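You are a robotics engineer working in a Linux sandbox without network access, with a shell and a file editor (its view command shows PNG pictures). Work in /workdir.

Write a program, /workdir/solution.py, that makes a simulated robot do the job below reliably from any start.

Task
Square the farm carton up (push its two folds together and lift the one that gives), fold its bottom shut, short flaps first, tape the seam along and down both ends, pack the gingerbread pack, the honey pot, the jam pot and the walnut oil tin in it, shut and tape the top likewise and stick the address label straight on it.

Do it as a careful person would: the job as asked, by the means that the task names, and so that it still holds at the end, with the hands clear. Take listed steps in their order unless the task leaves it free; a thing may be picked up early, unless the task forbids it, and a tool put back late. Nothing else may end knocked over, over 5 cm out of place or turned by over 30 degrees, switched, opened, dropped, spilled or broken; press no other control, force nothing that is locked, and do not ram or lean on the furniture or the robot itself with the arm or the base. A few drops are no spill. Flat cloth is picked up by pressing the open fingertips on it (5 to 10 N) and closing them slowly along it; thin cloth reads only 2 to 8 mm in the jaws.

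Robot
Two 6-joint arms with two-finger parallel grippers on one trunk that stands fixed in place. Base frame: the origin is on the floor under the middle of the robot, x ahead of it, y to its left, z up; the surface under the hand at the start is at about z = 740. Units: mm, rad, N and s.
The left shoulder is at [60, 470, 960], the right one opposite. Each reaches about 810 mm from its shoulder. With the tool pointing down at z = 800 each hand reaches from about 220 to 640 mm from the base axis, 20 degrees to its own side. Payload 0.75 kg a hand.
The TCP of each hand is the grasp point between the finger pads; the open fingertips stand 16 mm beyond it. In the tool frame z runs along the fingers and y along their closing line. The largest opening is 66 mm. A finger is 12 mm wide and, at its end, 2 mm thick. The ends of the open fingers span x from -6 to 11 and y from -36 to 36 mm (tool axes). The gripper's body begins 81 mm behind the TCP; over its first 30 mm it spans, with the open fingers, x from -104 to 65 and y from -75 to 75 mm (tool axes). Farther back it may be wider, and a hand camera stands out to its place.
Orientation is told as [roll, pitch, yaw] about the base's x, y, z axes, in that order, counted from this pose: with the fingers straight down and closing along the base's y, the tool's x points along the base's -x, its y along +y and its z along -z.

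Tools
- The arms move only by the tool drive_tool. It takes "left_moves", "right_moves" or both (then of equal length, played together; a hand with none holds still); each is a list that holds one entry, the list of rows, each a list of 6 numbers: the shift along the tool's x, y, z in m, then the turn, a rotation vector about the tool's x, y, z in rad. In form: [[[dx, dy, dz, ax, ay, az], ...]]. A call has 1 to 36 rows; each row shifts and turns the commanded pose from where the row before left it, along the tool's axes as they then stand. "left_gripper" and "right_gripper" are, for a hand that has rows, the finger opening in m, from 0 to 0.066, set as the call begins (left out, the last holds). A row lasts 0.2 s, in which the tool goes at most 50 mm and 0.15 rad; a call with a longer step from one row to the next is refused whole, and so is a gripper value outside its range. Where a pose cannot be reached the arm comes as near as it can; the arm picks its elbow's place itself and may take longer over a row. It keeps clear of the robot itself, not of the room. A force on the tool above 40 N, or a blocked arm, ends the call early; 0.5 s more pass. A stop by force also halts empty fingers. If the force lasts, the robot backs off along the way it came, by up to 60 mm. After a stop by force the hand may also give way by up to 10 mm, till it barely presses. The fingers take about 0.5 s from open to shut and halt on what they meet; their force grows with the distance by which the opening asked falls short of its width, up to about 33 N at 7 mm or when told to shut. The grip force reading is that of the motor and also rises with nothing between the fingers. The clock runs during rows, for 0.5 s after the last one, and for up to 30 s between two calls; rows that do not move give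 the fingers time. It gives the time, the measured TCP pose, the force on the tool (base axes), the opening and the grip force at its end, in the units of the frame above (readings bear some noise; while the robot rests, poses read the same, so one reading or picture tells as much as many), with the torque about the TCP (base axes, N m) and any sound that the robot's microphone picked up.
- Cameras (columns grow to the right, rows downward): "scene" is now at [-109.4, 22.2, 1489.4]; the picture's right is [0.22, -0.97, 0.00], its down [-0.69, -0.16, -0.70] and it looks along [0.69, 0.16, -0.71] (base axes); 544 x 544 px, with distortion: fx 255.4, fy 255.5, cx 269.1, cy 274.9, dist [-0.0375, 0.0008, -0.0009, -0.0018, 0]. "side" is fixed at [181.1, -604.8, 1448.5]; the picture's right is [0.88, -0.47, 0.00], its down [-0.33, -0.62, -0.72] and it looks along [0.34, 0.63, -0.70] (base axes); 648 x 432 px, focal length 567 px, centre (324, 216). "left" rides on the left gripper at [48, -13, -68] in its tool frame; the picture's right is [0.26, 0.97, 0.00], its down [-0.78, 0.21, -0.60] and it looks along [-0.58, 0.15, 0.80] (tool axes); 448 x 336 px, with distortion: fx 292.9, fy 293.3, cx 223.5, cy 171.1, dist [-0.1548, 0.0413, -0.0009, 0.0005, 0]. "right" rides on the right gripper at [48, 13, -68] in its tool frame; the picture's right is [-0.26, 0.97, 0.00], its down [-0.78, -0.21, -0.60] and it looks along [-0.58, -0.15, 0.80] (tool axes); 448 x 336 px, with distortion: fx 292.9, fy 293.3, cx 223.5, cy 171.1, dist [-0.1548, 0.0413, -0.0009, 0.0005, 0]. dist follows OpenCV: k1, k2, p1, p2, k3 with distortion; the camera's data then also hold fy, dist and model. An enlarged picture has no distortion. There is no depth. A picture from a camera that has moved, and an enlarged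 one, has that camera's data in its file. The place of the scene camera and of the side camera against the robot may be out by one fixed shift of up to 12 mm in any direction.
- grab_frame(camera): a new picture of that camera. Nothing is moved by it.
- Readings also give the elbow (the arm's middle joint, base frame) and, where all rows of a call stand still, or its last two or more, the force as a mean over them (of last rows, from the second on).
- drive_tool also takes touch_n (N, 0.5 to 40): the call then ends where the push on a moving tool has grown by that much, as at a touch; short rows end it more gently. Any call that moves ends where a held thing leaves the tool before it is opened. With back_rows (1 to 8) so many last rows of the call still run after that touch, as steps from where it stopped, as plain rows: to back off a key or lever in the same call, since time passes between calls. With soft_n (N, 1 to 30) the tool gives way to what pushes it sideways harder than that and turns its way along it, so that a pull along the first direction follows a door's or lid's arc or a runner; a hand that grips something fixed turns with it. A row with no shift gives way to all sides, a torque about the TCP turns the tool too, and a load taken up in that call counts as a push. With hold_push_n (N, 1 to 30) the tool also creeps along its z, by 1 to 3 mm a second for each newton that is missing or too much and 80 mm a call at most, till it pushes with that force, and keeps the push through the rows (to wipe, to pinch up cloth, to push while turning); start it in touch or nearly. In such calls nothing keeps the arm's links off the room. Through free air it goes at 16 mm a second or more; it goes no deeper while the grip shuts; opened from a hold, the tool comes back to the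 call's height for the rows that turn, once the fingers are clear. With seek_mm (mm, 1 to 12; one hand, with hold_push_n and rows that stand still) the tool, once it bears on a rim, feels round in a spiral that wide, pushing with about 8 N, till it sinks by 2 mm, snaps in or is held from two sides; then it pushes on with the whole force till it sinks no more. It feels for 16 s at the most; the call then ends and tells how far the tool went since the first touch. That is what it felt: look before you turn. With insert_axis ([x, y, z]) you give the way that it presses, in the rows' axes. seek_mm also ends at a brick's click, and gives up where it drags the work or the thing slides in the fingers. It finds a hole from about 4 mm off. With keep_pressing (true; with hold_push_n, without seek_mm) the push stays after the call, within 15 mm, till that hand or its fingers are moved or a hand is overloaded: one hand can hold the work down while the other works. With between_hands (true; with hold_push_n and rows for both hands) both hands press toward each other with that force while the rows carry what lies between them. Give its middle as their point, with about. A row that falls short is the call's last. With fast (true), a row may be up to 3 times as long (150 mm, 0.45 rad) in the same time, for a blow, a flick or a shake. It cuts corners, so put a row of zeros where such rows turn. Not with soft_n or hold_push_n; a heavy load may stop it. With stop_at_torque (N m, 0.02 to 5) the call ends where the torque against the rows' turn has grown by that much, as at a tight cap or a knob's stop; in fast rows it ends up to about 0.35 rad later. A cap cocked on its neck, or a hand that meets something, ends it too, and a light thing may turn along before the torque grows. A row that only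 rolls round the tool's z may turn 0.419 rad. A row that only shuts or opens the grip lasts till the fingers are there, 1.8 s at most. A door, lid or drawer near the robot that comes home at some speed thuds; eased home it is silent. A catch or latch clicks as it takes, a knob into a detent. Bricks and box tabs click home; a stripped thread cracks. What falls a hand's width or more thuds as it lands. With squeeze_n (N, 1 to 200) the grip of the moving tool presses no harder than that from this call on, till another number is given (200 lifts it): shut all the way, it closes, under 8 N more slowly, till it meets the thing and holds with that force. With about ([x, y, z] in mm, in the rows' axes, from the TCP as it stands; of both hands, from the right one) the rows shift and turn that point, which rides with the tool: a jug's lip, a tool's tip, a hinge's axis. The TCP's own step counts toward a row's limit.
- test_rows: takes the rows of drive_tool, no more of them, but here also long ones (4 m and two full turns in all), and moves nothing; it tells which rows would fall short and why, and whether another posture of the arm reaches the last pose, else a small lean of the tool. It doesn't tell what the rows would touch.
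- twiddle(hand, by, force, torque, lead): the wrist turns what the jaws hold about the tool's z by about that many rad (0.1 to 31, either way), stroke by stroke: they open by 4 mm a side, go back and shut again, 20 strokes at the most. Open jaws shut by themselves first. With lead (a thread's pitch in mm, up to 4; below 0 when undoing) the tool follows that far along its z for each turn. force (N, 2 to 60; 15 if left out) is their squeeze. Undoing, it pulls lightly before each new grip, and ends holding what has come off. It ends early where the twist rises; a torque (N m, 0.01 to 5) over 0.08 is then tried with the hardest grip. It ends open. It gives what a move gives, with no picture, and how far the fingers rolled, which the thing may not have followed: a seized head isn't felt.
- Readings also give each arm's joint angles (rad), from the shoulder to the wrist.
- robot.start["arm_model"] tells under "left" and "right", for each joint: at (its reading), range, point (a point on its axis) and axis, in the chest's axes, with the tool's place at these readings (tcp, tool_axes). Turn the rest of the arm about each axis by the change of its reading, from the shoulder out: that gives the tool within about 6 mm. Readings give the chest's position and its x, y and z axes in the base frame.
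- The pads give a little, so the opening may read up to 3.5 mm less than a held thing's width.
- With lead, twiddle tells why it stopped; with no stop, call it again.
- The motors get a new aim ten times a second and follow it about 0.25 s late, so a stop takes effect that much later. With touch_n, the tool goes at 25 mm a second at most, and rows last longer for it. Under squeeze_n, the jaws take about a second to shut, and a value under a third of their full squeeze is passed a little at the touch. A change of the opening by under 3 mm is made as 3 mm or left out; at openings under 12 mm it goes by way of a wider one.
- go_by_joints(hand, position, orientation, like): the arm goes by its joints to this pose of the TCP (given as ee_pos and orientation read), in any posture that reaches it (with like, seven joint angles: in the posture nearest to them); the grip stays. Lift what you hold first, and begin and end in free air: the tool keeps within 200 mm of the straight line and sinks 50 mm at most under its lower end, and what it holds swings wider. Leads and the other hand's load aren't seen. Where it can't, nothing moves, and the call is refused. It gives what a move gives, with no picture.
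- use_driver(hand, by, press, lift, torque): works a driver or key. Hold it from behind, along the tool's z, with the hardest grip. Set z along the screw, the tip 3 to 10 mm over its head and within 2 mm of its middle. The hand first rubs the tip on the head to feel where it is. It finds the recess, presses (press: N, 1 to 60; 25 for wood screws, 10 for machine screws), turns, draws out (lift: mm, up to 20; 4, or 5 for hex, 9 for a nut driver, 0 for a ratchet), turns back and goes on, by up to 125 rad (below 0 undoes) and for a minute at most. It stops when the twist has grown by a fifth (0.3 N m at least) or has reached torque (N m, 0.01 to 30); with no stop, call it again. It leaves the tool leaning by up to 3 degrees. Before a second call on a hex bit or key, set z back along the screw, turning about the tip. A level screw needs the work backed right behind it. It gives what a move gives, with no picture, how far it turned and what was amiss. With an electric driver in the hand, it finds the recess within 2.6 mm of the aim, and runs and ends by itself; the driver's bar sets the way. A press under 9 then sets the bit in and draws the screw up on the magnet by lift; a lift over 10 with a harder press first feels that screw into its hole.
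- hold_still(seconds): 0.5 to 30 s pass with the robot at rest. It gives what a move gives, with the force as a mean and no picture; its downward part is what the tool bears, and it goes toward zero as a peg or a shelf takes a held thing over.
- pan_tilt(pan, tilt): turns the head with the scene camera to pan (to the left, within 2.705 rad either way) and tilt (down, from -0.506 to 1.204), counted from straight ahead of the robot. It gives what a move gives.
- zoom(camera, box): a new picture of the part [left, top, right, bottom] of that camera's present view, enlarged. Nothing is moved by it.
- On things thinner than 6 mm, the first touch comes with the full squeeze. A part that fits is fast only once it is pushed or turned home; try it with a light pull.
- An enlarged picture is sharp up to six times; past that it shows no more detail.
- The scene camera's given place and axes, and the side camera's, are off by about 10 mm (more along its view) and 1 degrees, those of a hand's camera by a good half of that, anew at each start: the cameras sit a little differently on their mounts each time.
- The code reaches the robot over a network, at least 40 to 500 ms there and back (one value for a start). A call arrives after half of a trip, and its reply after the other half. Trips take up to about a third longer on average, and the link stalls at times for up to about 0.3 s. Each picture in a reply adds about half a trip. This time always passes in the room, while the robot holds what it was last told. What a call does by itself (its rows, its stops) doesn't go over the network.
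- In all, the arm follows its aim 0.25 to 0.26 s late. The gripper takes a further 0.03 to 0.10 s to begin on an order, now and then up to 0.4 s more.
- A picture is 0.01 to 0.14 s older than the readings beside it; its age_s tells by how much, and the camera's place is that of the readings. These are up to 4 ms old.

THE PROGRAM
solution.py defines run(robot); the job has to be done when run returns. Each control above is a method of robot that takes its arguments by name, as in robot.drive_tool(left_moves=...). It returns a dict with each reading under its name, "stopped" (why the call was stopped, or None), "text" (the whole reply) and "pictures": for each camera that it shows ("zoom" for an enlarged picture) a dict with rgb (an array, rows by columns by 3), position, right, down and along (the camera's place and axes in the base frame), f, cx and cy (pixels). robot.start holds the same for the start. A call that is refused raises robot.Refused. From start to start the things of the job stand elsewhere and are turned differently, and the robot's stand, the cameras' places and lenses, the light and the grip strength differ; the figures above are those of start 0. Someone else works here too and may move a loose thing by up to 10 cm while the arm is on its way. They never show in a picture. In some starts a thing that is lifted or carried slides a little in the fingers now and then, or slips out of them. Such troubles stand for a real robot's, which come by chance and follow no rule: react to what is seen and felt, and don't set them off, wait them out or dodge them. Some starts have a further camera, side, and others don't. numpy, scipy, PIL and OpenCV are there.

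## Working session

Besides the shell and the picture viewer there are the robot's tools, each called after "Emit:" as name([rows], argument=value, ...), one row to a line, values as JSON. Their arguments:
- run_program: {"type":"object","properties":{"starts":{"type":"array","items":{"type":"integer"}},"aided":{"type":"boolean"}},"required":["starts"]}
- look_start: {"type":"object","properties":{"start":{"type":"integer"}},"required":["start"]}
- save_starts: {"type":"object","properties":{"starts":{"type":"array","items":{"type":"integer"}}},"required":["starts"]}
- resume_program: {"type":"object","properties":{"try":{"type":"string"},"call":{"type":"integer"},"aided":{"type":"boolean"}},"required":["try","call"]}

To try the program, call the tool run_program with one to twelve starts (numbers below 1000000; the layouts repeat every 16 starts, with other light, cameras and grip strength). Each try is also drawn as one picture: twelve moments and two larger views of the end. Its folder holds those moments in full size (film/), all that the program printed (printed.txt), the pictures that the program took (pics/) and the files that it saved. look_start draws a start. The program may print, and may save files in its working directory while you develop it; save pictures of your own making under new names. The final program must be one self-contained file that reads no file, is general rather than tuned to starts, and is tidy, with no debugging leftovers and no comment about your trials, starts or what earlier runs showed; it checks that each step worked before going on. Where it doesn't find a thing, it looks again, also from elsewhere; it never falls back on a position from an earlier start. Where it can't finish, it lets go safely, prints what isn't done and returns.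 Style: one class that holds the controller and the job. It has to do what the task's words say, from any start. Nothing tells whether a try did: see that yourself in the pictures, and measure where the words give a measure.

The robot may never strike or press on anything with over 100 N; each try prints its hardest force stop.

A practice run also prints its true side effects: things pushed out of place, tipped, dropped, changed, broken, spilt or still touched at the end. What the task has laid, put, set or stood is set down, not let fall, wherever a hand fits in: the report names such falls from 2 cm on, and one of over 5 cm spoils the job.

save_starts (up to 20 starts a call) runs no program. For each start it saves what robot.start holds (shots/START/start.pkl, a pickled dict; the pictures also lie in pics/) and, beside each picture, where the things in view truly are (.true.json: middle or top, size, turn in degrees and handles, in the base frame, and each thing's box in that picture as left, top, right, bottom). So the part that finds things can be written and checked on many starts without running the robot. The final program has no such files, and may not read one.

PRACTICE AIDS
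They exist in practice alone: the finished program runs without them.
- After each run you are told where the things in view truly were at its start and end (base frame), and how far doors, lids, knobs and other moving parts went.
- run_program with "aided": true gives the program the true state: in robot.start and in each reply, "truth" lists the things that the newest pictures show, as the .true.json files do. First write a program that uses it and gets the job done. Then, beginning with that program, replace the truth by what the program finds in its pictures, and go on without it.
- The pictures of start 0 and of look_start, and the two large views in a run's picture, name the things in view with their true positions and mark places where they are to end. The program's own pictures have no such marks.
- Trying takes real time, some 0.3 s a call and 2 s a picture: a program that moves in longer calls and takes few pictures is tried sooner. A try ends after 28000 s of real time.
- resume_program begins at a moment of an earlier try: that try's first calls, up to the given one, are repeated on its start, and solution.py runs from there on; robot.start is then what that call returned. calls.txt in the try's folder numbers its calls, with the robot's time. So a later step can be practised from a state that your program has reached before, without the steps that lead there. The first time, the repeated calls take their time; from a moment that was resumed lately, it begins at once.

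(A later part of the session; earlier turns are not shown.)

```bash
cd /workdir && ls && wc -l sol/*.py dev/*.py
```

```text
dev
pics
runs
shots
sol
solution.py
start0
tmp
  134 sol/a_head.py
  119 sol/m_control.py
   99 sol/p_square.py
   48 dev/dry.py
   22 dev/dry2.py
   36 dev/fit.py
   31 dev/fit2.py
   13 dev/fric.py
   60 dev/harness.py
   15 dev/layouts.py
  189 dev/lib.py
   19 dev/vis.py
  785 total
```

```bash
cd /workdir && cat sol/a_head.py sol/m_control.py
```

```text
"""Squares up the farm carton, shuts and tapes it, packs it and sticks the label on.

Poses are 4 x 4 matrices in the base frame; lengths are in mm, angles in degrees, joints in rad.
"""
import cv2
import numpy as np
from scipy.optimize import least_squares
from scipy.spatial.transform import Rotation

SIDE = {"left": 1, "right": -1}
TABLE = 740.0

# The arm.
UPPER_ARM, FOREARM, HAND, ELBOW_BEND = 305.9, 300.0, 199.8, 0.196
JOINT_LOW = np.array([-3.054, -1.815, 0.035, -3.054, -1.833, -3.054])
JOINT_HIGH = np.array([3.054, 1.222, 3.107, 3.054, 2.199, 3.054])
JOINT_FRICTION = np.array([5.0, 10.5, 9.0, 6.0, 6.5, 5.0]) / 1000       # rad
FRICTION_BY_TORQUE = np.array([0, 1.2, 0, 0, 0, 0]) / 1000              # rad per N m
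SAG_BY_OWN_WEIGHT = np.array([0, 3.2, 1.7, 0, 0, 0]) / 1000             # rad per N m
JOINT_STIFFNESS = np.array([43.0, 265.0, 227.0, 10.2, 37.0, 10.4])      # N m per rad

# The carton: half length and half width between the creases, wall height, flap length.
LONG, WIDE, WALL, FLAP = 110.0, 80.0, 111.0, 80.0


class Failed(Exception):
    """A step of the job could not be done."""


def shift(x=0.0, y=0.0, z=0.0):
    pose = np.eye(4)
    pose[:3, 3] = x, y, z
    return pose


def turn(axis, degrees):
    i, j = {"x": (1, 2), "y": (2, 0), "z": (0, 1)}[axis]
    pose = np.eye(4)
    pose[i, i] = pose[j, j] = np.cos(np.radians(degrees))
    pose[j, i] = np.sin(np.radians(degrees))
    pose[i, j] = -pose[j, i]
    return pose


def place(x, y, z=TABLE, yaw=0.0):
    return shift(x, y, z) @ turn("z", yaw)


def yaw_of(pose):
    return np.degrees(np.arctan2(pose[1, 0], pose[0, 0]))


def wrap(degrees, period=360.0):
    return (degrees + period / 2) % period - period / 2


def sin(degrees):
    return np.sin(np.radians(degrees))


def cos(degrees):
    return np.cos(np.radians(degrees))


def apply(pose, points):
    return np.asarray(points, float) @ pose[:3, :3].T + pose[:3, 3]


def rotation_vector(pose):
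    return Rotation.from_matrix(pose[:3, :3]).as_rotvec()


def blend(a, b, share):
    """The pose that lies by this share of the way from a to b."""
    pose = shift(*(a[:3, 3] + share * (b[:3, 3] - a[:3, 3])))
    pose[:3, :3] = a[:3, :3] @ Rotation.from_rotvec(share * rotation_vector(inv(a) @ b)).as_matrix()
    return pose


inv = np.linalg.inv
DOWN = np.diag([-1.0, 1.0, -1.0, 1.0])      # fingers down, closing along y, TCP at the origin
TIP = DOWN @ shift(z=-16)                   # the same with the fingertips at the origin


def arm_frames(hand, joints):
    """The frames after each of the six joints, and the tool pose."""
    a = np.degrees(joints) * [-SIDE[hand], 1, 1, -SIDE[hand], 1, -SIDE[hand]]
    links = (shift(60, 470 * SIDE[hand], 960), shift(),
             shift(UPPER_ARM * np.sin(ELBOW_BEND), 0, UPPER_ARM * np.cos(ELBOW_BEND)),
             shift(z=FOREARM), shift(), shift())
    frames = [np.eye(4)]
    for link, axis, angle in zip(links, "zyyzyz", a):
        frames.append(frames[-1] @ link @ turn(axis, angle))
    return np.array(frames[1:]), frames[-1] @ shift(z=HAND)


def solve_arm(hand, pose, near, margin=0.04):
    """The joint angles for a tool pose that lie nearest to `near`, or None."""
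    mirror = -SIDE[hand]
    wrist = pose[:3, 3] - HAND * pose[:3, 2] - (60, 470 * SIDE[hand], 960)
    cosine = (wrist @ wrist - UPPER_ARM ** 2 - FOREARM ** 2) / (2 * UPPER_ARM * FOREARM)
    if abs(cosine) > 0.985:
        return None
    bend = np.arccos(cosine)
    lean = (np.arctan2(np.hypot(*wrist[:2]), wrist[2])
            - np.arctan2(FOREARM * np.sin(bend), UPPER_ARM + FOREARM * np.cos(bend)))
    swing = np.arctan2(wrist[1], wrist[0])
    rest = (turn("z", np.degrees(swing)) @ turn("y", np.degrees(lean + bend))).T @ pose
    found = [np.array([mirror * swing, lean - ELBOW_BEND, bend + ELBOW_BEND,
                       mirror * np.arctan2(s * rest[1, 2], s * rest[0, 2]),
                       s * np.arccos(np.clip(rest[2, 2], -1, 1)),
                       mirror * np.arctan2(s * rest[2, 1], -s * rest[2, 0])]) for s in (1, -1)]
    found = [q for q in found if np.all(q > JOINT_LOW + margin) and np.all(q < JOINT_HIGH - margin)]
    return min(found, key=lambda q: np.abs(q - near).sum(), default=None)


def weight_torques(hand, joints, load):
    """The joint torques from the arm's own weight and from a load (kg, place in the tool frame)."""
    frames, tool = arm_frames(hand, joints)
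    points = frames[:, :3, 3]
    axes = np.array([frame[:3, i] * (-SIDE[hand] if i == 2 else 1)
                     for frame, i in zip(frames, (2, 1, 1, 2, 1, 2))])

    def torques(mass, centre, carriers):
        torque = np.sum(axes * np.cross(centre - points, (0, 0, -9.81e-3 * mass)), axis=1)
        return torque * (np.arange(6) < carriers)

    own = (torques(0.79, 0.3 * points[1] + 0.7 * points[2], 2)
           + torques(0.73, 0.38 * points[2] + 0.62 * points[3], 3)
           + torques(0.85, apply(tool, (-10, 0, -105)), 6))
    return own, torques(load[0], apply(tool, load[1]), 6)


NO_LOAD = (0.0, (0, 0, 0))


class CartonPacker:
    """The controller of both arms and the job."""

    def __init__(self, robot):
        self.robot = robot
        self.reading = dict(robot.start)
        self.heard = []
        self.aim = {hand: self.pose(hand) for hand in SIDE}
        self.sent = dict(self.aim)
        self.joints = {hand: self.measured_joints(hand) for hand in SIDE}
        self.heading = {hand: np.zeros(6) for hand in SIDE}
        self.load = {hand: NO_LOAD for hand in SIDE}

    # ---------------------------------------------------------------- moving

    def call(self, control, **arguments):
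        reply = getattr(self.robot, control)(**arguments)
        self.reading.update(reply)
        self.heard += [line for line in reply["text"].splitlines() if line.startswith("heard")]
        return reply

    def pose(self, hand):
        pose = shift(*self.reading[hand + "_ee_pos"])
        pose[:3, :3] = Rotation.from_euler("xyz", self.reading[hand + "_orientation"]).as_matrix()
        return pose @ DOWN

    def measured_joints(self, hand):
        return np.delete(self.reading[hand + "_joint angles"], 2)

    def width(self, hand):
        return self.reading[hand + "_width"]

    def command_for(self, hand, joints, heading):
        """The pose to command so that the soft joints, moving in `heading`, come to `joints`."""
        own, carried = weight_torques(hand, joints, self.load[hand])
        friction = JOINT_FRICTION + FRICTION_BY_TORQUE * np.abs(own + carried)
        sag = SAG_BY_OWN_WEIGHT * own + carried / JOINT_STIFFNESS
        return arm_frames(hand, np.clip(joints + heading * friction - sag, JOINT_LOW, JOINT_HIGH))[1]

    def swing(self, hand, pose, near=None):
        """Goes by the joints through free air, which also makes the commanded pose known."""
        joints = solve_arm(hand, pose, self.joints[hand] if near is None else np.array(near))
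        if joints is None:
            raise Failed(f"the {hand} hand can't reach a pose")
        heading = np.clip((joints - self.joints[hand]) / 0.05, -1, 1)
        sent = self.command_for(hand, joints, heading)
        reply = self.call("go_by_joints", hand=hand, position=sent[:3, 3].tolist(),
                          orientation=Rotation.from_matrix((sent @ DOWN)[:3, :3]).as_euler("xyz").tolist(),
                          like=np.insert(joints, 2, 0).tolist())
        self.aim[hand], self.sent[hand], self.joints[hand], self.heading[hand] = pose, sent, joints, heading
        if reply["stopped"]:
            self.take_measured()
            raise Failed(f"the {hand} hand met something on its way")

    def take_measured(self):
        for hand in SIDE:
            self.aim[hand] = self.sent[hand] = self.pose(hand)
            self.joints[hand] = self.measured_joints(hand)
            self.heading[hand] = np.zeros(6)

    def sample(self, paths, step):
        """Cuts the hands' paths, which are played together, into the poses of single rows."""
        count = max(len(path) for path in paths.values())
        poses = {hand: [self.aim[hand]] for hand in paths}
        for i in range(count):
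            legs = {hand: (poses[hand][-1], path[min(i, len(path) - 1)]) for hand, path in paths.items()}
            rows = max(max(np.linalg.norm(b[:3, 3] - a[:3, 3]) / step,
                           np.linalg.norm(rotation_vector(inv(a) @ b)) / min(0.1, step / 120))
                       for a, b in legs.values())
            rows = max(1, int(np.ceil(rows - 0.01)))
            for hand, (a, b) in legs.items():
                poses[hand] += [blend(a, b, (k + 1) / rows) for k in range(rows)]
        return {hand: samples[1:] for hand, samples in poses.items()}

    def plan_rows(self, hand, poses):
        """For each pose the state that the hand is in once it is there."""
        joints, heading, states = self.joints[hand], self.heading[hand], []
        for pose in poses:
            after = solve_arm(hand, pose, joints)
            if after is None or np.abs(after - joints).max() > 1.2:
                raise Failed(f"the {hand} hand can't reach {pose[:3, 3].round()}")
            heading = np.clip(heading + (after - joints) / 0.004, -1, 1)
            joints = after
            states.append((pose, self.command_for(hand, joints, heading), joints, heading))
        return states

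    def move(self, left=None, right=None, step=30.0, grip=None, wait=0, **options):
        """Moves through a pose or a list of poses, `step` mm a row. False if a force stopped it."""
        paths = {hand: path if isinstance(path, list) else [path]
                 for hand, path in (("left", left), ("right", right)) if path is not None}
        states = {hand: self.plan_rows(hand, poses + poses[-1:] * wait)
                  for hand, poses in self.sample(paths, step).items()}
        rows = {hand: [] for hand in paths}
        for now in zip(*states.values()):
            legs = [(self.sent[hand], state[1]) for hand, state in zip(paths, now)]
            parts = 1 + int(max(max(np.linalg.norm(b[:3, 3] - a[:3, 3]) / 49,
                                    np.linalg.norm(rotation_vector(inv(a) @ b)) / 0.147) for a, b in legs))
            for hand, state, (a, b) in zip(paths, now, legs):
                for k in range(parts):
                    change = inv(blend(a, b, k / parts)) @ blend(a, b, (k + 1) / parts)
                    rows[hand].append([*(change[:3, 3] / 1000).tolist(), *rotation_vector(change).tolist()])
                self.aim[hand], self.sent[hand], self.joints[hand], self.heading[hand] = state
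        options.update({hand + "_gripper": opening / 1000 for hand, opening in (grip or {}).items()})
        for first in range(0, len(next(iter(rows.values()))), 36):
            reply = self.call("drive_tool", **options,
                              **{hand + "_moves": [rows[hand][first:first + 36]] for hand in paths})
            if reply["stopped"] or any("out of reach" in key for key in reply):
                self.take_measured()
                return False
        return True

    def both(self, poses_of, **options):
        """Moves both hands; `poses_of` gives a hand's path from its side, +1 or -1."""
        return self.move(poses_of(1), poses_of(-1), **options)

    def grip(self, wait=3, **openings):
        return self.move(**{hand: self.aim[hand] for hand in openings}, grip=openings, wait=wait)
```

```bash
cd /workdir && cat sol/p_square.py dev/harness.py dev/b tmp/exp.py
```

```text
    # ---------------------------------------------------------------- squaring up

    def fold_pose(self, flat, side, y, z, lean):
        """Shut fingers with their tips at (y, z) across the lying carton, leaning outward."""
        return flat @ shift(-10, y, z) @ turn("x", -side * lean) @ TIP

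    def pry_open(self, flat, height):
        """Pushes the two folds together and lifts the right one a little."""
        def left(y, z):
            return self.fold_pose(flat, 1, y, z, 35)

        def right(y, z):
            return self.fold_pose(flat, -1, y, z, 30)

        self.move(left(122, 130), right(-288, 130), grip={"left": 0, "right": 0})
        self.move(left(122, 22), right(-288, 22), step=25)
        self.move(left(122, -10), right(-288, -10), step=8, wait=1)
        z = self.pose("right")[2, 3] - right(-288, 0)[2, 3] + height
        self.move(right=[right(-288, z + 8), right(-282, z)], step=5)
        self.move(right=right(-262, z), step=5)
        self.move(right=right(-238, z), step=3, wait=2)
        self.move(right=[right(-236, z + 15), right(-232, z + 35)], step=4, wait=2)

    def overfold(self, flat):
        """Raises the right fold till the carton is square, then folds it past square and back."""
        def right(angle, inward):
            radius = 2 * WIDE - inward
            return self.fold_pose(flat, -1, -LONG - radius * cos(angle), 3 + radius * sin(angle), 25)

        def left(angle):
            return self.fold_pose(flat, 1, 221 * cos(angle) - LONG, 6 + 221 * sin(angle), min(60, 35 + 0.8 * angle))

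        self.move(right=[right(*at) for at in ((22, 15), (32, 10), (45, 6), (55, 4), (65, 2), (75, 0), (84, 0))], step=8)
        self.move(left=[left(angle) for angle in range(4, 48, 6)], step=7, wait=1)
        self.move(left=[left(angle) for angle in range(40, 9, -6)], step=7)
        self.move(left=shift(y=2, z=-38) @ self.aim["left"], right=shift(y=22) @ self.aim["right"], step=5)
        self.move(right=[shift(y=-4, z=8) @ self.aim["right"], shift(y=-30, z=60) @ self.aim["right"]], step=5)
        self.move(left=[shift(y=30, z=15) @ self.aim["left"], shift(y=70, z=200) @ self.aim["left"]], step=20)

    def stand_up(self, flat, angle, spot):
        """Takes the lying carton by its short bottom flaps and stands it bottom up at `spot`."""
        def pinch(middle, side, skew=90.0, back=0.0, elevation=40.0):
            return (middle @ shift(y=side * LONG) @ turn("x", 90 - skew) @ turn("y", elevation - 90)
                    @ DOWN @ shift(z=-back))

        middle = flat @ shift(-113, -90 * cos(angle), 3 + 90 * sin(angle))
        self.both(lambda s: shift(z=140) @ pinch(middle, s, angle, 70), grip={"left": 66, "right": 66})
        self.both(lambda s: pinch(middle, s, angle, 70), step=25)
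        self.both(lambda s: pinch(middle, s, angle), step=14)
        self.grip(left=0, right=0)
        high = spot @ shift(10, 0, 295)
        way = [blend(middle, high, share) @ turn("y", pitch)
               for share, pitch in ((0.1, 5), (0.25, 12), (0.5, 30), (0.75, 50), (0.9, 65), (1, 80), (1, 90))]
        self.both(lambda s: [pinch(pose, s) for pose in way], step=14)
        self.both(lambda s: pinch(spot @ shift(10, 0, 246) @ turn("y", 90), s), step=10)
        self.grip(left=50, right=50)
        self.both(lambda s: spot @ shift(15, s * LONG, 315) @ turn("y", 10) @ DOWN, step=15)

    # ---------------------------------------------------------------- the bottom

    def tuck_short_bottom_flaps(self, box):
        """Folds them far into the carton, so that they spring back level. The seam runs across."""
        rim = box @ turn("z", 90) @ shift(z=FLAP + WALL - 3)

        def tip(side, y, z, lean):
            return rim @ shift(12, side * y, z) @ turn("y", -14) @ turn("x", -side * lean) @ TIP

        self.both(lambda s: tip(s, 145, 125, 40), grip={"left": 0, "right": 0})
        self.both(lambda s: tip(s, 140, 64, 40), step=20)
        arc = ((114, 64, 40), (92, 62, 38), (73, 52, 35), (60, 38, 32), (52, 22, 28), (49, 2, 24),
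               (58, -16, 18), (72, -36, 12), (82, -39, 6), (90, -39, 1), (94, -37, 0))
        self.both(lambda s: [tip(s, *at) for at in arc], step=9, wait=1)
        self.both(lambda s: [tip(s, *at) for at in ((80, -38, 8), (60, -18, 18), (55, 40, 22), (90, 125, 22))], step=14)

    def turn_by_flap(self, box, spot):
        """Carries the standing carton by its near long flap, so that the seam runs away from the robot."""
        def hold(pose, z):
            return pose @ shift(0, -WIDE - 2, z) @ DOWN

        self.move(left=place(300, 260, 1100) @ DOWN, right=hold(box, 320), grip={"right": 50})
        self.move(right=hold(box, 243), step=15)
        self.grip(right=0)
        self.move(right=[hold(blend(box, spot, k / 10), 262) for k in range(11)] + [hold(spot, 241)], step=14)
        self.grip(right=50)
        self.move(right=hold(spot, 325), step=20)

    def flap_pose(self, top, side, x, angle, radius, gap=0.0, lean=45.0):
        """Shut fingers outside a long flap that is folded in by `angle`."""
        y = WIDE - radius * sin(angle) + gap * cos(angle)
        return top @ shift(x, side * y, radius * cos(angle) + gap * sin(angle)) @ turn("x", -side * lean) @ TIP

    def shut_long_flaps(self, top):
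        self.both(lambda s: self.flap_pose(top, s, -60, 0, 125, 35), grip={"left": 0, "right": 0})
        self.both(lambda s: self.flap_pose(top, s, -60, 0, 62, 30), step=20)
        arc = ((0, 62, 4), (20, 62, 4), (40, 60, 4), (55, 55, 4), (70, 52, 2), (90, 45, -4))
        self.both(lambda s: [self.flap_pose(top, s, -60, *at) for at in arc], step=9)
        self.move(left=[self.flap_pose(top, 1, -60, 90, radius, gap, 52) for radius, gap in ((45, 10), (94, 10), (94, -16))], step=9)
        self.move(right=shift(y=-80, z=90) @ self.aim["right"])


# ===== dev harness =====
import pickle, sys, traceback
np.set_printoptions(precision=2,suppress=True,linewidth=200)
def I(v): return '('+','.join(str(int(round(x))) for x in np.ravel(v))+')'
class Dev(CartonPacker):
    def __init__(s,robot,src=None,mark=None):
        if src:
            s.marks=pickle.load(open(f'/workdir/runs/{src}/marks.pkl','rb')); n,state=s.marks[mark]
            s.marks={k:v for k,v in s.marks.items() if v[0]<=n}
            s.__dict__.update(pickle.loads(state)); s.robot=robot; s.log=[]
        else:
            s.n=0; s.seen={}; s.truth={}; s.marks={}; s.log=[]; s.verbose=True
            super().__init__(robot); s.note(robot.start)
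    def note(s,r):
        t=r.get('truth')
        if t:
            t=t['things'] if isinstance(t,dict) and 'things' in t else t
            if isinstance(t,dict): t=[x for v in t.values() for x in (v['things'] if isinstance(v,dict) else v)]
            s.seen={x['name']:x for x in t}; s.truth.update(s.seen)
    def call(s,control,**k):
        n=len(s.heard); r=super().call(control,**k); s.n+=1; s.note(r)
        if r.get('stopped'): print(f'  #{s.n} STOPPED',r['stopped'][:110])
        for key in r:
            if 'out of reach' in key: print(f'  #{s.n}',key[:24],r[key][:90])
        if len(s.heard)>n: print(f'  #{s.n}',s.heard[n:])
        return r
    def move(s,left=None,right=None,**k):
        show=k.pop('show',False); ok=super().move(left,right,**k)
        for h,x in (('left',left),('right',right)):
            if x is None: continue
            s.log.append((s.n,h,s.joints[h],s.heading[h],s.measured_joints(h),s.sent[h],s.load[h]))
            if show or s.verbose>1: s.show(h)
        return ok
    def show(s,h):
        p,a=s.pose(h),s.aim[h]
        print(f"#{s.n} {h[0]} p{I(p[:3,3])} e{I(p[:3,3]-a[:3,3])} r{I(np.degrees(rotation_vector(p@inv(a))))} F{I(s.reading[h+'_wrist_force'])} w{s.width(h)}")
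    def mark(s,name):
        st={k:v for k,v in s.__dict__.items() if k not in('robot','marks','log')}; st['reading']={k:v for k,v in s.reading.items() if k!='pictures'}
        s.marks[name]=(s.n,pickle.dumps(st)); pickle.dump(s.marks,open('marks.pkl','wb')); pickle.dump(s.log,open('log.pkl','wb'))
        print(f"== {name} call {s.n} t{s.reading['time']:.0f}")
    def pic(s,cam='scene'): return s.call('grab_frame',camera=cam)['pictures'][cam]
    def look(s,tag=''):
        s.pic(); t=s.seen.get('farm carton')
        print('   ',tag,' '.join(f"{''.join(w[0] for w in k.split()[2:4])}={t['now']:.0f}" for k,t in sorted(s.seen.items()) if 'now' in t),t and (I(t['centre']),t['yaw'],t['tilt']))
    def zoomat(s,P,mag=4,cam='scene'):
        pic=s.pic(cam); H,W=pic['rgb'].shape[:2]; d=np.array(P)-pic['position']; z=d@pic['along']
        w,h=W/mag/2,H/mag/2; u=np.clip(pic['cx']+pic['f']*(d@pic['right'])/z,w,W-w); v=np.clip(pic['cy']+pic['f']*(d@pic['down'])/z,h,H-h)
        return s.call('zoom',camera=cam,box=[int(u-w),int(v-h),int(u+w),int(v+h)])['pictures']['zoom']
    def true_flat(s):
        s.pic(); t=s.seen['farm carton']; w=s.seen.get('farm carton left wall') or s.seen['farm carton right wall']
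        return place(*t['centre'][:2],TABLE,t['yaw']+90),w['now']
    def true_box(s,near=0):
        """standing carton: frame on the table, x along the seam"""
        s.pic(); c=[np.array(s.seen[k]['centre']) for k in ('farm carton','farm carton back wall') if k in s.seen]
        if len(c)<2: c=[np.array(s.seen[k]['centre']) for k in ('farm carton left wall','farm carton right wall')]
        c=(c[0]+c[1])/2; return place(c[0],c[1],TABLE,near+wrap(s.truth['farm carton']['yaw']-near,180))
    def true_thing(s,name):
        t=s.truth[name]; return place(*t['centre'][:2],TABLE,t['yaw'])
#!/bin/bash
# build solution.py = sol parts + harness + experiment from stdin, then dry-run
cat > /workdir/tmp/exp.py; cat /workdir/sol/[a-y]_*.py /workdir/dev/harness.py /workdir/tmp/exp.py > /workdir/solution.py; python3 /workdir/dev/dry2.py $1
def run(robot):
    d=Dev(robot)
    d.call('pan_tilt',pan=-0.1,tilt=0.9)
    for h,s in SIDE.items(): d.swing(h,place(330,s*330,1050)@DOWN); d.show(h)
    d.pic()
    for name,to in (('jam pot',(560,-380)),):
        p=d.true_thing(name)[:2,3]
        d.move(right=place(*p,900,90)@DOWN,grip={'right':66},show=True); d.move(right=place(*p,785,90)@DOWN,step=15,show=True); d.grip(right=0)
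        d.move(right=[place(*p,800,90)@DOWN,place(*to,800,90)@DOWN,place(*to,784,90)@DOWN],step=15,show=True); d.grip(right=66); d.move(right=place(*to,900,90)@DOWN,show=True)
    d.mark('flat'); flat,a=d.true_flat(); d.verbose=2
    d.pry_open(flat,7); d.look(); d.mark('pried'); d.verbose=1
    flat,a=d.true_flat(); d.overfold(flat); d.look(); d.mark('square')
    flat,a=d.true_flat(); d.stand_up(flat,max(a,70),place(315,-20)); d.look(); d.mark('standing')
```

```bash
cd /workdir && cat dev/dry2.py dev/layouts.py && python3 dev/layouts.py && cat dev/lib.py | sed -n 1,189p
```

```text
import sys,re,pickle,os,io,contextlib,runpy,glob,json,traceback
import numpy as np
src=open('/workdir/solution.py').read(); G=runpy.run_path('/workdir/solution.py')
st=pickle.load(open('/workdir/shots/%s/start.pkl'%(sys.argv[1] if len(sys.argv)>1 else 12),'rb'))
st['truth']=[x for f in glob.glob('/workdir/shots/%s/pics/*.true.json'%(sys.argv[1] if len(sys.argv)>1 else 12)) for x in json.load(open(f))['things']]
class Fake:
    start=st
    class Refused(Exception): pass
    def __getattr__(s,name):
        def f(**k):
            r={'stopped':None,'text':''}
            if 'camera' in k: r['pictures']={k['camera']:st['pictures'][k['camera']],'zoom':st['pictures'][k['camera']]}
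            return r
        return f
os.chdir('/workdir/tmp'); out=io.StringIO()
try:
    with contextlib.redirect_stdout(out): G['run'](Fake())
    print('dry ok')
except Exception as e:
    tb=traceback.extract_tb(e.__traceback__); print('DRY FAIL',repr(e),[f'{t.name}:{t.line[:70]}' for t in tb[1:4]])
m=re.search(r"Dev\(robot,'(\w+)','(\w+)'\)",src)
if m: print('resume',m[1],pickle.load(open(f'/workdir/runs/{m[1]}/marks.pkl','rb'))[m[2]][0])
import json,glob
def truth(n):
    T={}
    for f in glob.glob(f'/workdir/shots/{n}/pics/000_*.true.json'):
        t=json.load(open(f)); t=t['things'] if isinstance(t,dict) else t
        for x in t: T[x['name']]=x
    return T
if __name__=='__main__':
    names=['farm carton','gingerbread pack','walnut oil tin','honey pot','jam pot','label feeder','red tape gun']
    print(names, [k for k in truth(8) if 'carton' not in k])
    for n in range(16):
        T=truth(n); s=f'{n:2d} '
        for k in names+[k for k in T if 'leaf' in k or 'book' in k or 'poster' in k]:
            t=T.get(k); s+=('%4d,%4d,%4d|'%(t['centre'][0],t['centre'][1],t['yaw']) if t else ' '*14+'|')
        print(s)
['farm carton', 'gingerbread pack', 'walnut oil tin', 'honey pot', 'jam pot', 'label feeder', 'red tape gun'] ['gingerbread pack', 'honey pot', 'jam pot', 'walnut oil tin', 'address label', 'label feeder']
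 0               | 371, 338, 119| 270, 254, -99| 317,-242, 121| 633,-263,  -9| 576, 261,-104|              |
 1  450, -90, -90| 327, 157, 119| 377, 294, -36| 379,-433,-105| 498,-404,  65| 581, 150, -90|              |
 2  449,  17, -93| 274,  55,  98| 444, 340,   4| 322,-289,-107| 443,-315,-101|              |              |
 3               | 309, 289,  -1| 292, 142, -47| 238,-318, 131| 433,-260,-171| 512, 227, -63|              |
 4  353,  99,-107| 310, 414, 126| 342, 295,  13| 361,-263,  77| 251,-282, -79| 570, 195, -72|              |
 5  435, -48, -94| 317, 349, 128| 268, 179,  74| 341,-358,  92| 490,-348,-120| 502, 265, -82|              |
 6  339,  80, -99| 251, 327, -13| 313, 449,-149| 218,-236,  55| 384,-225, -70| 415, 315, -75|              |
 7  355,   1, -98| 386, 346,-158| 630,  96,  21| 367,-349,  76| 553,-354,-130| 503, 184, -92|              |
 8  450, -40, -90| 372, 336, 129| 431, 117, 152| 328,-372,-177| 514,-386, -32| 581, 200, -90|              |
 9  438,  39,-104| 307, 352,-106| 287, 227,  71| 291,-316,-117| 568,-313, -39| 479, 265, -76|              |
10  274, -55, -68| 279, 168, 160| 340, 261,  65| 214,-417,   2| 308,-415, -97| 572,  72, -81|              | 679,-241,-104|
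11  311,  41, -99| 387, 260, 153| 571, 112, 166| 315,-330, -44| 462,-335,-163|              |              | 651,-180, -87|
12  400, -40, -90| 360, 322, -69| 252, 181, 102| 310,-380, -90| 384,-382, -62| 531, 200, -90|              |
13               | 252, 254,  -9| 340, 421, -41| 326,-258, -73| 480,-259, -63|              |              |
14  473, -89, -88| 352, 246, -10| 383,  86,  -2| 360,-451, -60| 452,-417, -36| 663, 134, -64|              |
15  333,  18, -95| 268, 350, -80| 287, 206,-134| 379,-346,-155| 284,-328,  17| 508, 212, -90|              |
import numpy as np, cv2, json, pickle, os, re
from scipy.spatial.transform import Rotation as Rot
np.set_printoptions(precision=3,suppress=True,linewidth=200)
R0=np.diag([-1.,1.,-1.])
A=np.array
def unit(v):
    v=np.asarray(v,float); return v/np.linalg.norm(v)
def rot(axis,deg): return Rot.from_rotvec(unit(axis)*np.radians(deg)).as_matrix()
def rz(d): return rot([0,0,1],d)
def from_rpy(o): return Rot.from_euler('xyz',o).as_matrix()@R0
def to_rpy(R): return Rot.from_matrix(R@R0).as_euler('xyz')
def frame(z,y=None,x=None):
    z=unit(z)
    if y is not None:
        y=np.asarray(y,float); y=unit(y-z*(y@z)); x=np.cross(y,z)
    else:
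        x=np.asarray(x,float); x=unit(x-z*(x@z)); y=np.cross(z,x)
    return np.column_stack([x,y,z])
def down(yaw=0): return rz(yaw)@R0
def rv(R): return Rot.from_matrix(R).as_rotvec()
SIDE={'left':1,'right':-1}
UP,FORE,HAND,BEND=305.9,300.,199.8,0.196
LO=A([-3.054,-1.815,0.035,-3.054,-1.8326,-3.054]); HI=A([3.054,1.2217,3.1067,3.054,2.199,3.054])
def _r(ax,a):
    c,s=np.cos(a),np.sin(a)
    return A([[c,0,s],[0,1,0],[-s,0,c]]) if ax=='y' else A([[c,-s,0],[s,c,0],[0,0,1]])
def fk(h,q):
    m=-SIDE[h]; S=A([60,470*SIDE[h],960.])
    R=_r('z',m*q[0]); E=S+R@_r('y',q[1]+BEND)@A([0,0,UP])
    R=R@_r('y',q[1]+q[2]); W=E+R[:,2]*FORE
    R=R@_r('z',m*q[3])@_r('y',q[4])@_r('z',m*q[5])
    return W+R[:,2]*HAND,R,E,W
def ik(h,p,R):
    """all in-range solutions, elbow up"""
    m=-SIDE[h]; d=np.asarray(p,float)-R[:,2]*HAND-A([60,470*SIDE[h],960.])
    L=np.linalg.norm(d); c=(L*L-UP*UP-FORE*FORE)/(2*UP*FORE)
    if abs(c)>1: return []
    b=np.arccos(c); a=np.arctan2(np.hypot(d[0],d[1]),d[2])-np.arctan2(FORE*np.sin(b),UP+FORE*np.cos(b))
    w=np.arctan2(d[1],d[0]); q2=a-BEND; q3=b+BEND
    M=(_r('z',w)@_r('y',q2+q3)).T@R; out=[]
    for s in (1,-1):
        q5=s*np.arccos(np.clip(M[2,2],-1,1)); q4=np.arctan2(s*M[1,2],s*M[0,2]); q6=np.arctan2(s*M[2,1],-s*M[2,0])
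        q=A([m*w,q2,q3,m*q4,q5,m*q6])
        if np.all(q>=LO) and np.all(q<=HI): out.append(q)
    return out
def project(pic,P):
    P=np.atleast_2d(np.asarray(P,float)); d=P-A(pic['position'])
    c=np.stack([d@A(pic['right']),d@A(pic['down']),d@A(pic['along'])],1)
    K=A([[pic['f'],0,pic['cx']],[0,pic.get('fy',pic['f']),pic['cy']],[0,0,1.]])
    return cv2.projectPoints(c,np.zeros(3),np.zeros(3),K,A(pic.get('dist',np.zeros(5)),float))[0][:,0]
def rays(pic,uv):
    K=A([[pic['f'],0,pic['cx']],[0,pic.get('fy',pic['f']),pic['cy']],[0,0,1.]])
    n=cv2.undistortPoints(np.asarray(uv,float).reshape(-1,1,2),K,A(pic.get('dist',np.zeros(5)),float))[:,0]
    return n[:,:1]*A(pic['right'])+n[:,1:]*A(pic['down'])+A(pic['along'])
def onz(pic,uv,z):
    r=rays(pic,uv); p=A(pic['position']); return p+r*((z-p[2])/r[:,2:3])
def I(v): return '('+','.join(str(int(round(x))) for x in v)+')'
tip=lambda p,R:(A(p,float)-R[:,2]*16,R)
class Dev:
    def __init__(s,robot,src=None,call=0):
        s.robot=robot; s.r={k:v for k,v in robot.start.items() if k!='pictures'}; s.truth={}; s.seen={}; s.n=0; s.log=[]
        if src:
            s.log=[l for l in pickle.load(open(f'/workdir/runs/{src}/log.pkl','rb')) if l[0]<=call]
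            s.n=call; assert s.log[-1][0]==call; s.r=dict(s.log[-1][1]); s.cmd=dict(s.log[-1][2])
        else: s.cmd={h:s.pose(h) for h in SIDE}
        s.take(robot.start,count=False)
    def take(s,r,count=True):
        if count: s.n+=1
        s.r={k:v for k,v in s.r.items() if 'reach' not in k}; s.r.update({k:v for k,v in r.items() if k!='pictures'})
        t=r.get('truth')
        if t:
            t=t['things'] if isinstance(t,dict) and 'things' in t else t
            if isinstance(t,dict): t=[x for v in t.values() for x in (v['things'] if isinstance(v,dict) else v)]
            s.seen={x['name']:x for x in t}; s.truth.update(s.seen)
        return r
    def pose(s,h): return A(s.r[h+'_ee_pos'],float),from_rpy(s.r[h+'_orientation'])
    def q(s,h): return np.delete(A(s.r[h+'_joint angles']),2)
    def force(s,h): return A(s.r[h+'_wrist_force'])
    def rows(s,h,path,n):
        p,R=s.cmd[h]; out=[]
        for (p1,R1),k in zip(path,n):
            w=rv(R.T@R1); pa,Ra=p,R
            for i in range(1,k+1):
                pn=pa+(p1-pa)*i/k; Rn=Ra@Rot.from_rotvec(w*i/k).as_matrix()
                out.append([*(R.T@(pn-p)/1000),*rv(R.T@Rn)]); p,R=pn,Rn
        return [[float(x) for x in r] for r in out]
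    def move(s,left=None,right=None,step=40,turn=0.13,grip=None,still=0,quiet=False,**kw):
        paths={}
        for h,x in (('left',left),('right',right)):
            if x is None: continue
            if not isinstance(x,list): x=[x]
            P=[];R=s.cmd[h][1]
            for w in x:
                if isinstance(w,tuple): p,R=w
                else: p=w
                P.append((A(p,float),R))
            paths[h]=P
        m=max(len(P) for P in paths.values())
        for P in paths.values(): P+= [P[-1]]*(m-len(P))
        n=[1]*m
        for h,P in paths.items():
            p,R=s.cmd[h]
            for i,(p1,R1) in enumerate(P):
                n[i]=max(n[i],int(np.ceil(np.linalg.norm(p1-p)/step-1e-6)),int(np.ceil(np.linalg.norm(rv(R.T@R1))/turn-1e-6))); p,R=p1,R1
        rows={h:s.rows(h,P,n)+[[0.]*6]*still for h,P in paths.items()}
        N=sum(n)+still
        for a in range(0,N,36):
            args={h+'_moves':[r[a:a+36]] for h,r in rows.items()}
            for h,g in (grip or {}).items(): args[h+'_gripper']=g/1000
            r=s.take(s.robot.drive_tool(**args,**kw))
            extra=[l for l in r['text'].split('\n') if not l.startswith(('time','left','right','chest','head','stops so far'))]
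            if extra and not r['stopped']: print('   TEXT',extra)
            short=[(k,v) for k,v in r.items() if 'out of reach' in k]
            if short: s.save(); raise RuntimeError(str(short))
            if r['stopped']: break
        for h,P in paths.items():
            if r['stopped'] and 'now the measured' in r['stopped']: s.cmd[h]=s.pose(h)
            elif r['stopped']:
                m=re.search(r'row (\d+)',r['stopped']); k=a+(int(m[1]) if m else len(rows[h][a:a+36])); p,R=s.cmd[h]; tr=[(p,R)]
                for w in rows[h][:k]:
                    p=p+R@A(w[:3])*1000; R=R@Rot.from_rotvec(w[3:]).as_matrix(); tr.append((p,R))
                e=tr[-1][0]-tr[-2][0]
                if np.linalg.norm(e)>1e-6: e=unit(e); p=p+e*((s.pose(h)[0]-p)@e)
                s.cmd[h]=(p,R)
            else: s.cmd[h]=P[-1]
            if not quiet: s.show(h)
        s.save()
        if r['stopped']: print('   STOPPED',r['stopped'][:150])
        return r
    def show(s,h,goal=None):
        p,R=s.pose(h); g=goal or s.cmd[h]
        print(f"#{s.n} t{s.r['time']:.0f} {h[0]} p{I(p)} e{I(p-g[0])} er{I(np.degrees(rv(R@g[1].T)))} F{I(s.force(h))} w{s.r[h+'_width']}"+(f" q{np.round(s.q(h),1).tolist()}" if getattr(s,'verbose',0) else ''))
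    def joints(s,h,p,R,like=None):
        kw={} if like is None else {'like':[float(x) for x in np.insert(like,2,0)]}
        r=s.take(s.robot.go_by_joints(hand=h,position=[float(x) for x in p],orientation=[float(x) for x in to_rpy(R)],**kw))
        s.cmd[h]=(A(p,float),R); s.show(h); s.save()
        if r['stopped']: print('   STOPPED',r['stopped']); s.cmd[h]=s.pose(h)
    def grip(s,h,w,**kw): return s.move(**{h:s.cmd[h]},grip={h:w},**kw)
    def pic(s,cam):
        r=s.take(s.robot.grab_frame(camera=cam)); s.save(); return r['pictures'][cam]
    def zoom(s,cam,box):
        r=s.take(s.robot.zoom(camera=cam,box=[int(b) for b in box])); s.save(); return r['pictures']['zoom']
    def save(s):
        s.log.append((s.n,{k:v for k,v in s.r.items() if k not in('text',)},dict(s.cmd)))  # truth.pkl: kept in s.r['truth']
        pickle.dump(s.log,open('log.pkl','wb'))
    def head(s,pan,tilt):
        s.take(s.robot.pan_tilt(pan=pan,tilt=tilt)); s.save()
    def gun(s):
        t=s.seen.get('red tape gun'); print('    gun',t and (t['centre'],t['yaw'],t['tilt'],t['foot_top_z'],t.get('handles')),[(k,v) for k,v in s.seen.items() if 'tape' in k and 'gun' not in k])
    def angles(s):
        t=s.seen.get('farm carton')
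        print('   ',' '.join(f"{''.join(w[0] for w in k.split()[2:4])}={t['now']}" for k,t in sorted(s.seen.items()) if 'now' in t),t and (t.get('centre'),t.get('yaw'),t.get('tilt')))
    def zoomat(s,cam,P,mag=5):
        pic=s.pics[cam] if cam in getattr(s,'pics',{}) and cam in('side',) else None
        if pic is None: pic=s.pic(cam)
        H,W=pic['rgb'].shape[:2]; u,v=project(pic,P)[0]; w,h=W/mag/2,H/mag/2
        u=np.clip(u,w,W-w); v=np.clip(v,h,H-h)
        return s.zoom(cam,[u-w,v-h,u+w,v+h])
    def settle(s,h,p,R=None,n=1):
        for i in range(n):
            pm,Rm=s.pose(h); pc,Rc=s.cmd[h]
            s.move(**{h:(pc+p-pm,Rc if R is None else R@Rm.T@Rc)},still=1)
def lookat(h,target,along,dist,xhint):
    c=A([48,13*-SIDE[h],-68.]); al=unit([-0.58,0.15*SIDE[h],0.8])
    F=frame(along,x=xhint); T=frame(al,x=[1,0,0]); R=F@T.T
    return A(target)-unit(along)*dist-R@c,R
def gunframe(al,yaw=0):
    a=np.radians(al); u=A([np.cos(a),0,-np.sin(a)]); v=A([np.sin(a),0,np.cos(a)])
    return rz(yaw)@np.column_stack([u,v,np.cross(u,v)])
def guntool(roller,G,gam=39,gu=-55):
    g=np.radians(gam); u,v,w=G.T
    R=frame(np.sin(g)*u-np.cos(g)*w,y=v)
    return A(roller)+G@A([gu-141,33,0]),R
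def palm(h,beta,phi,C=np.eye(3)):
    """tool pressing on a side wall, beta down from the y axis, swung phi about it"""
    s=SIDE[h]; b=np.radians(beta)
    return C@rot([0,1,0],-phi)@frame([0,-s*np.cos(b),-np.sin(b)],x=[0,0,-1])
def boxframe(d):
    """bottom-up carton: centre of the closed face, rotation"""
    s=d.seen; a,b=A(s['farm carton']['centre']),A(s['farm carton back wall']['centre'])
    c=(a+b)/2; return A([c[0],c[1],928.]),rz(s['farm carton']['yaw']+90)
def rollertruth(d):
    """roller centre and alpha from the truth, gun upright and travelling along -x"""
    t=d.seen.get('red tape gun')
    if not t: return None
    c=A(t['centre']); h=A(t['handles'][0])-c
    al=np.degrees(np.arctan2(h[2],-h[0])+np.arctan2(17,93)); G=gunframe(al)
    p=c+G@A([141,-50,0]); p[1]=c[1]-h[1]*141/93
    print('    roller',I(p),'al',round(al),'side',h[1]); return p
```

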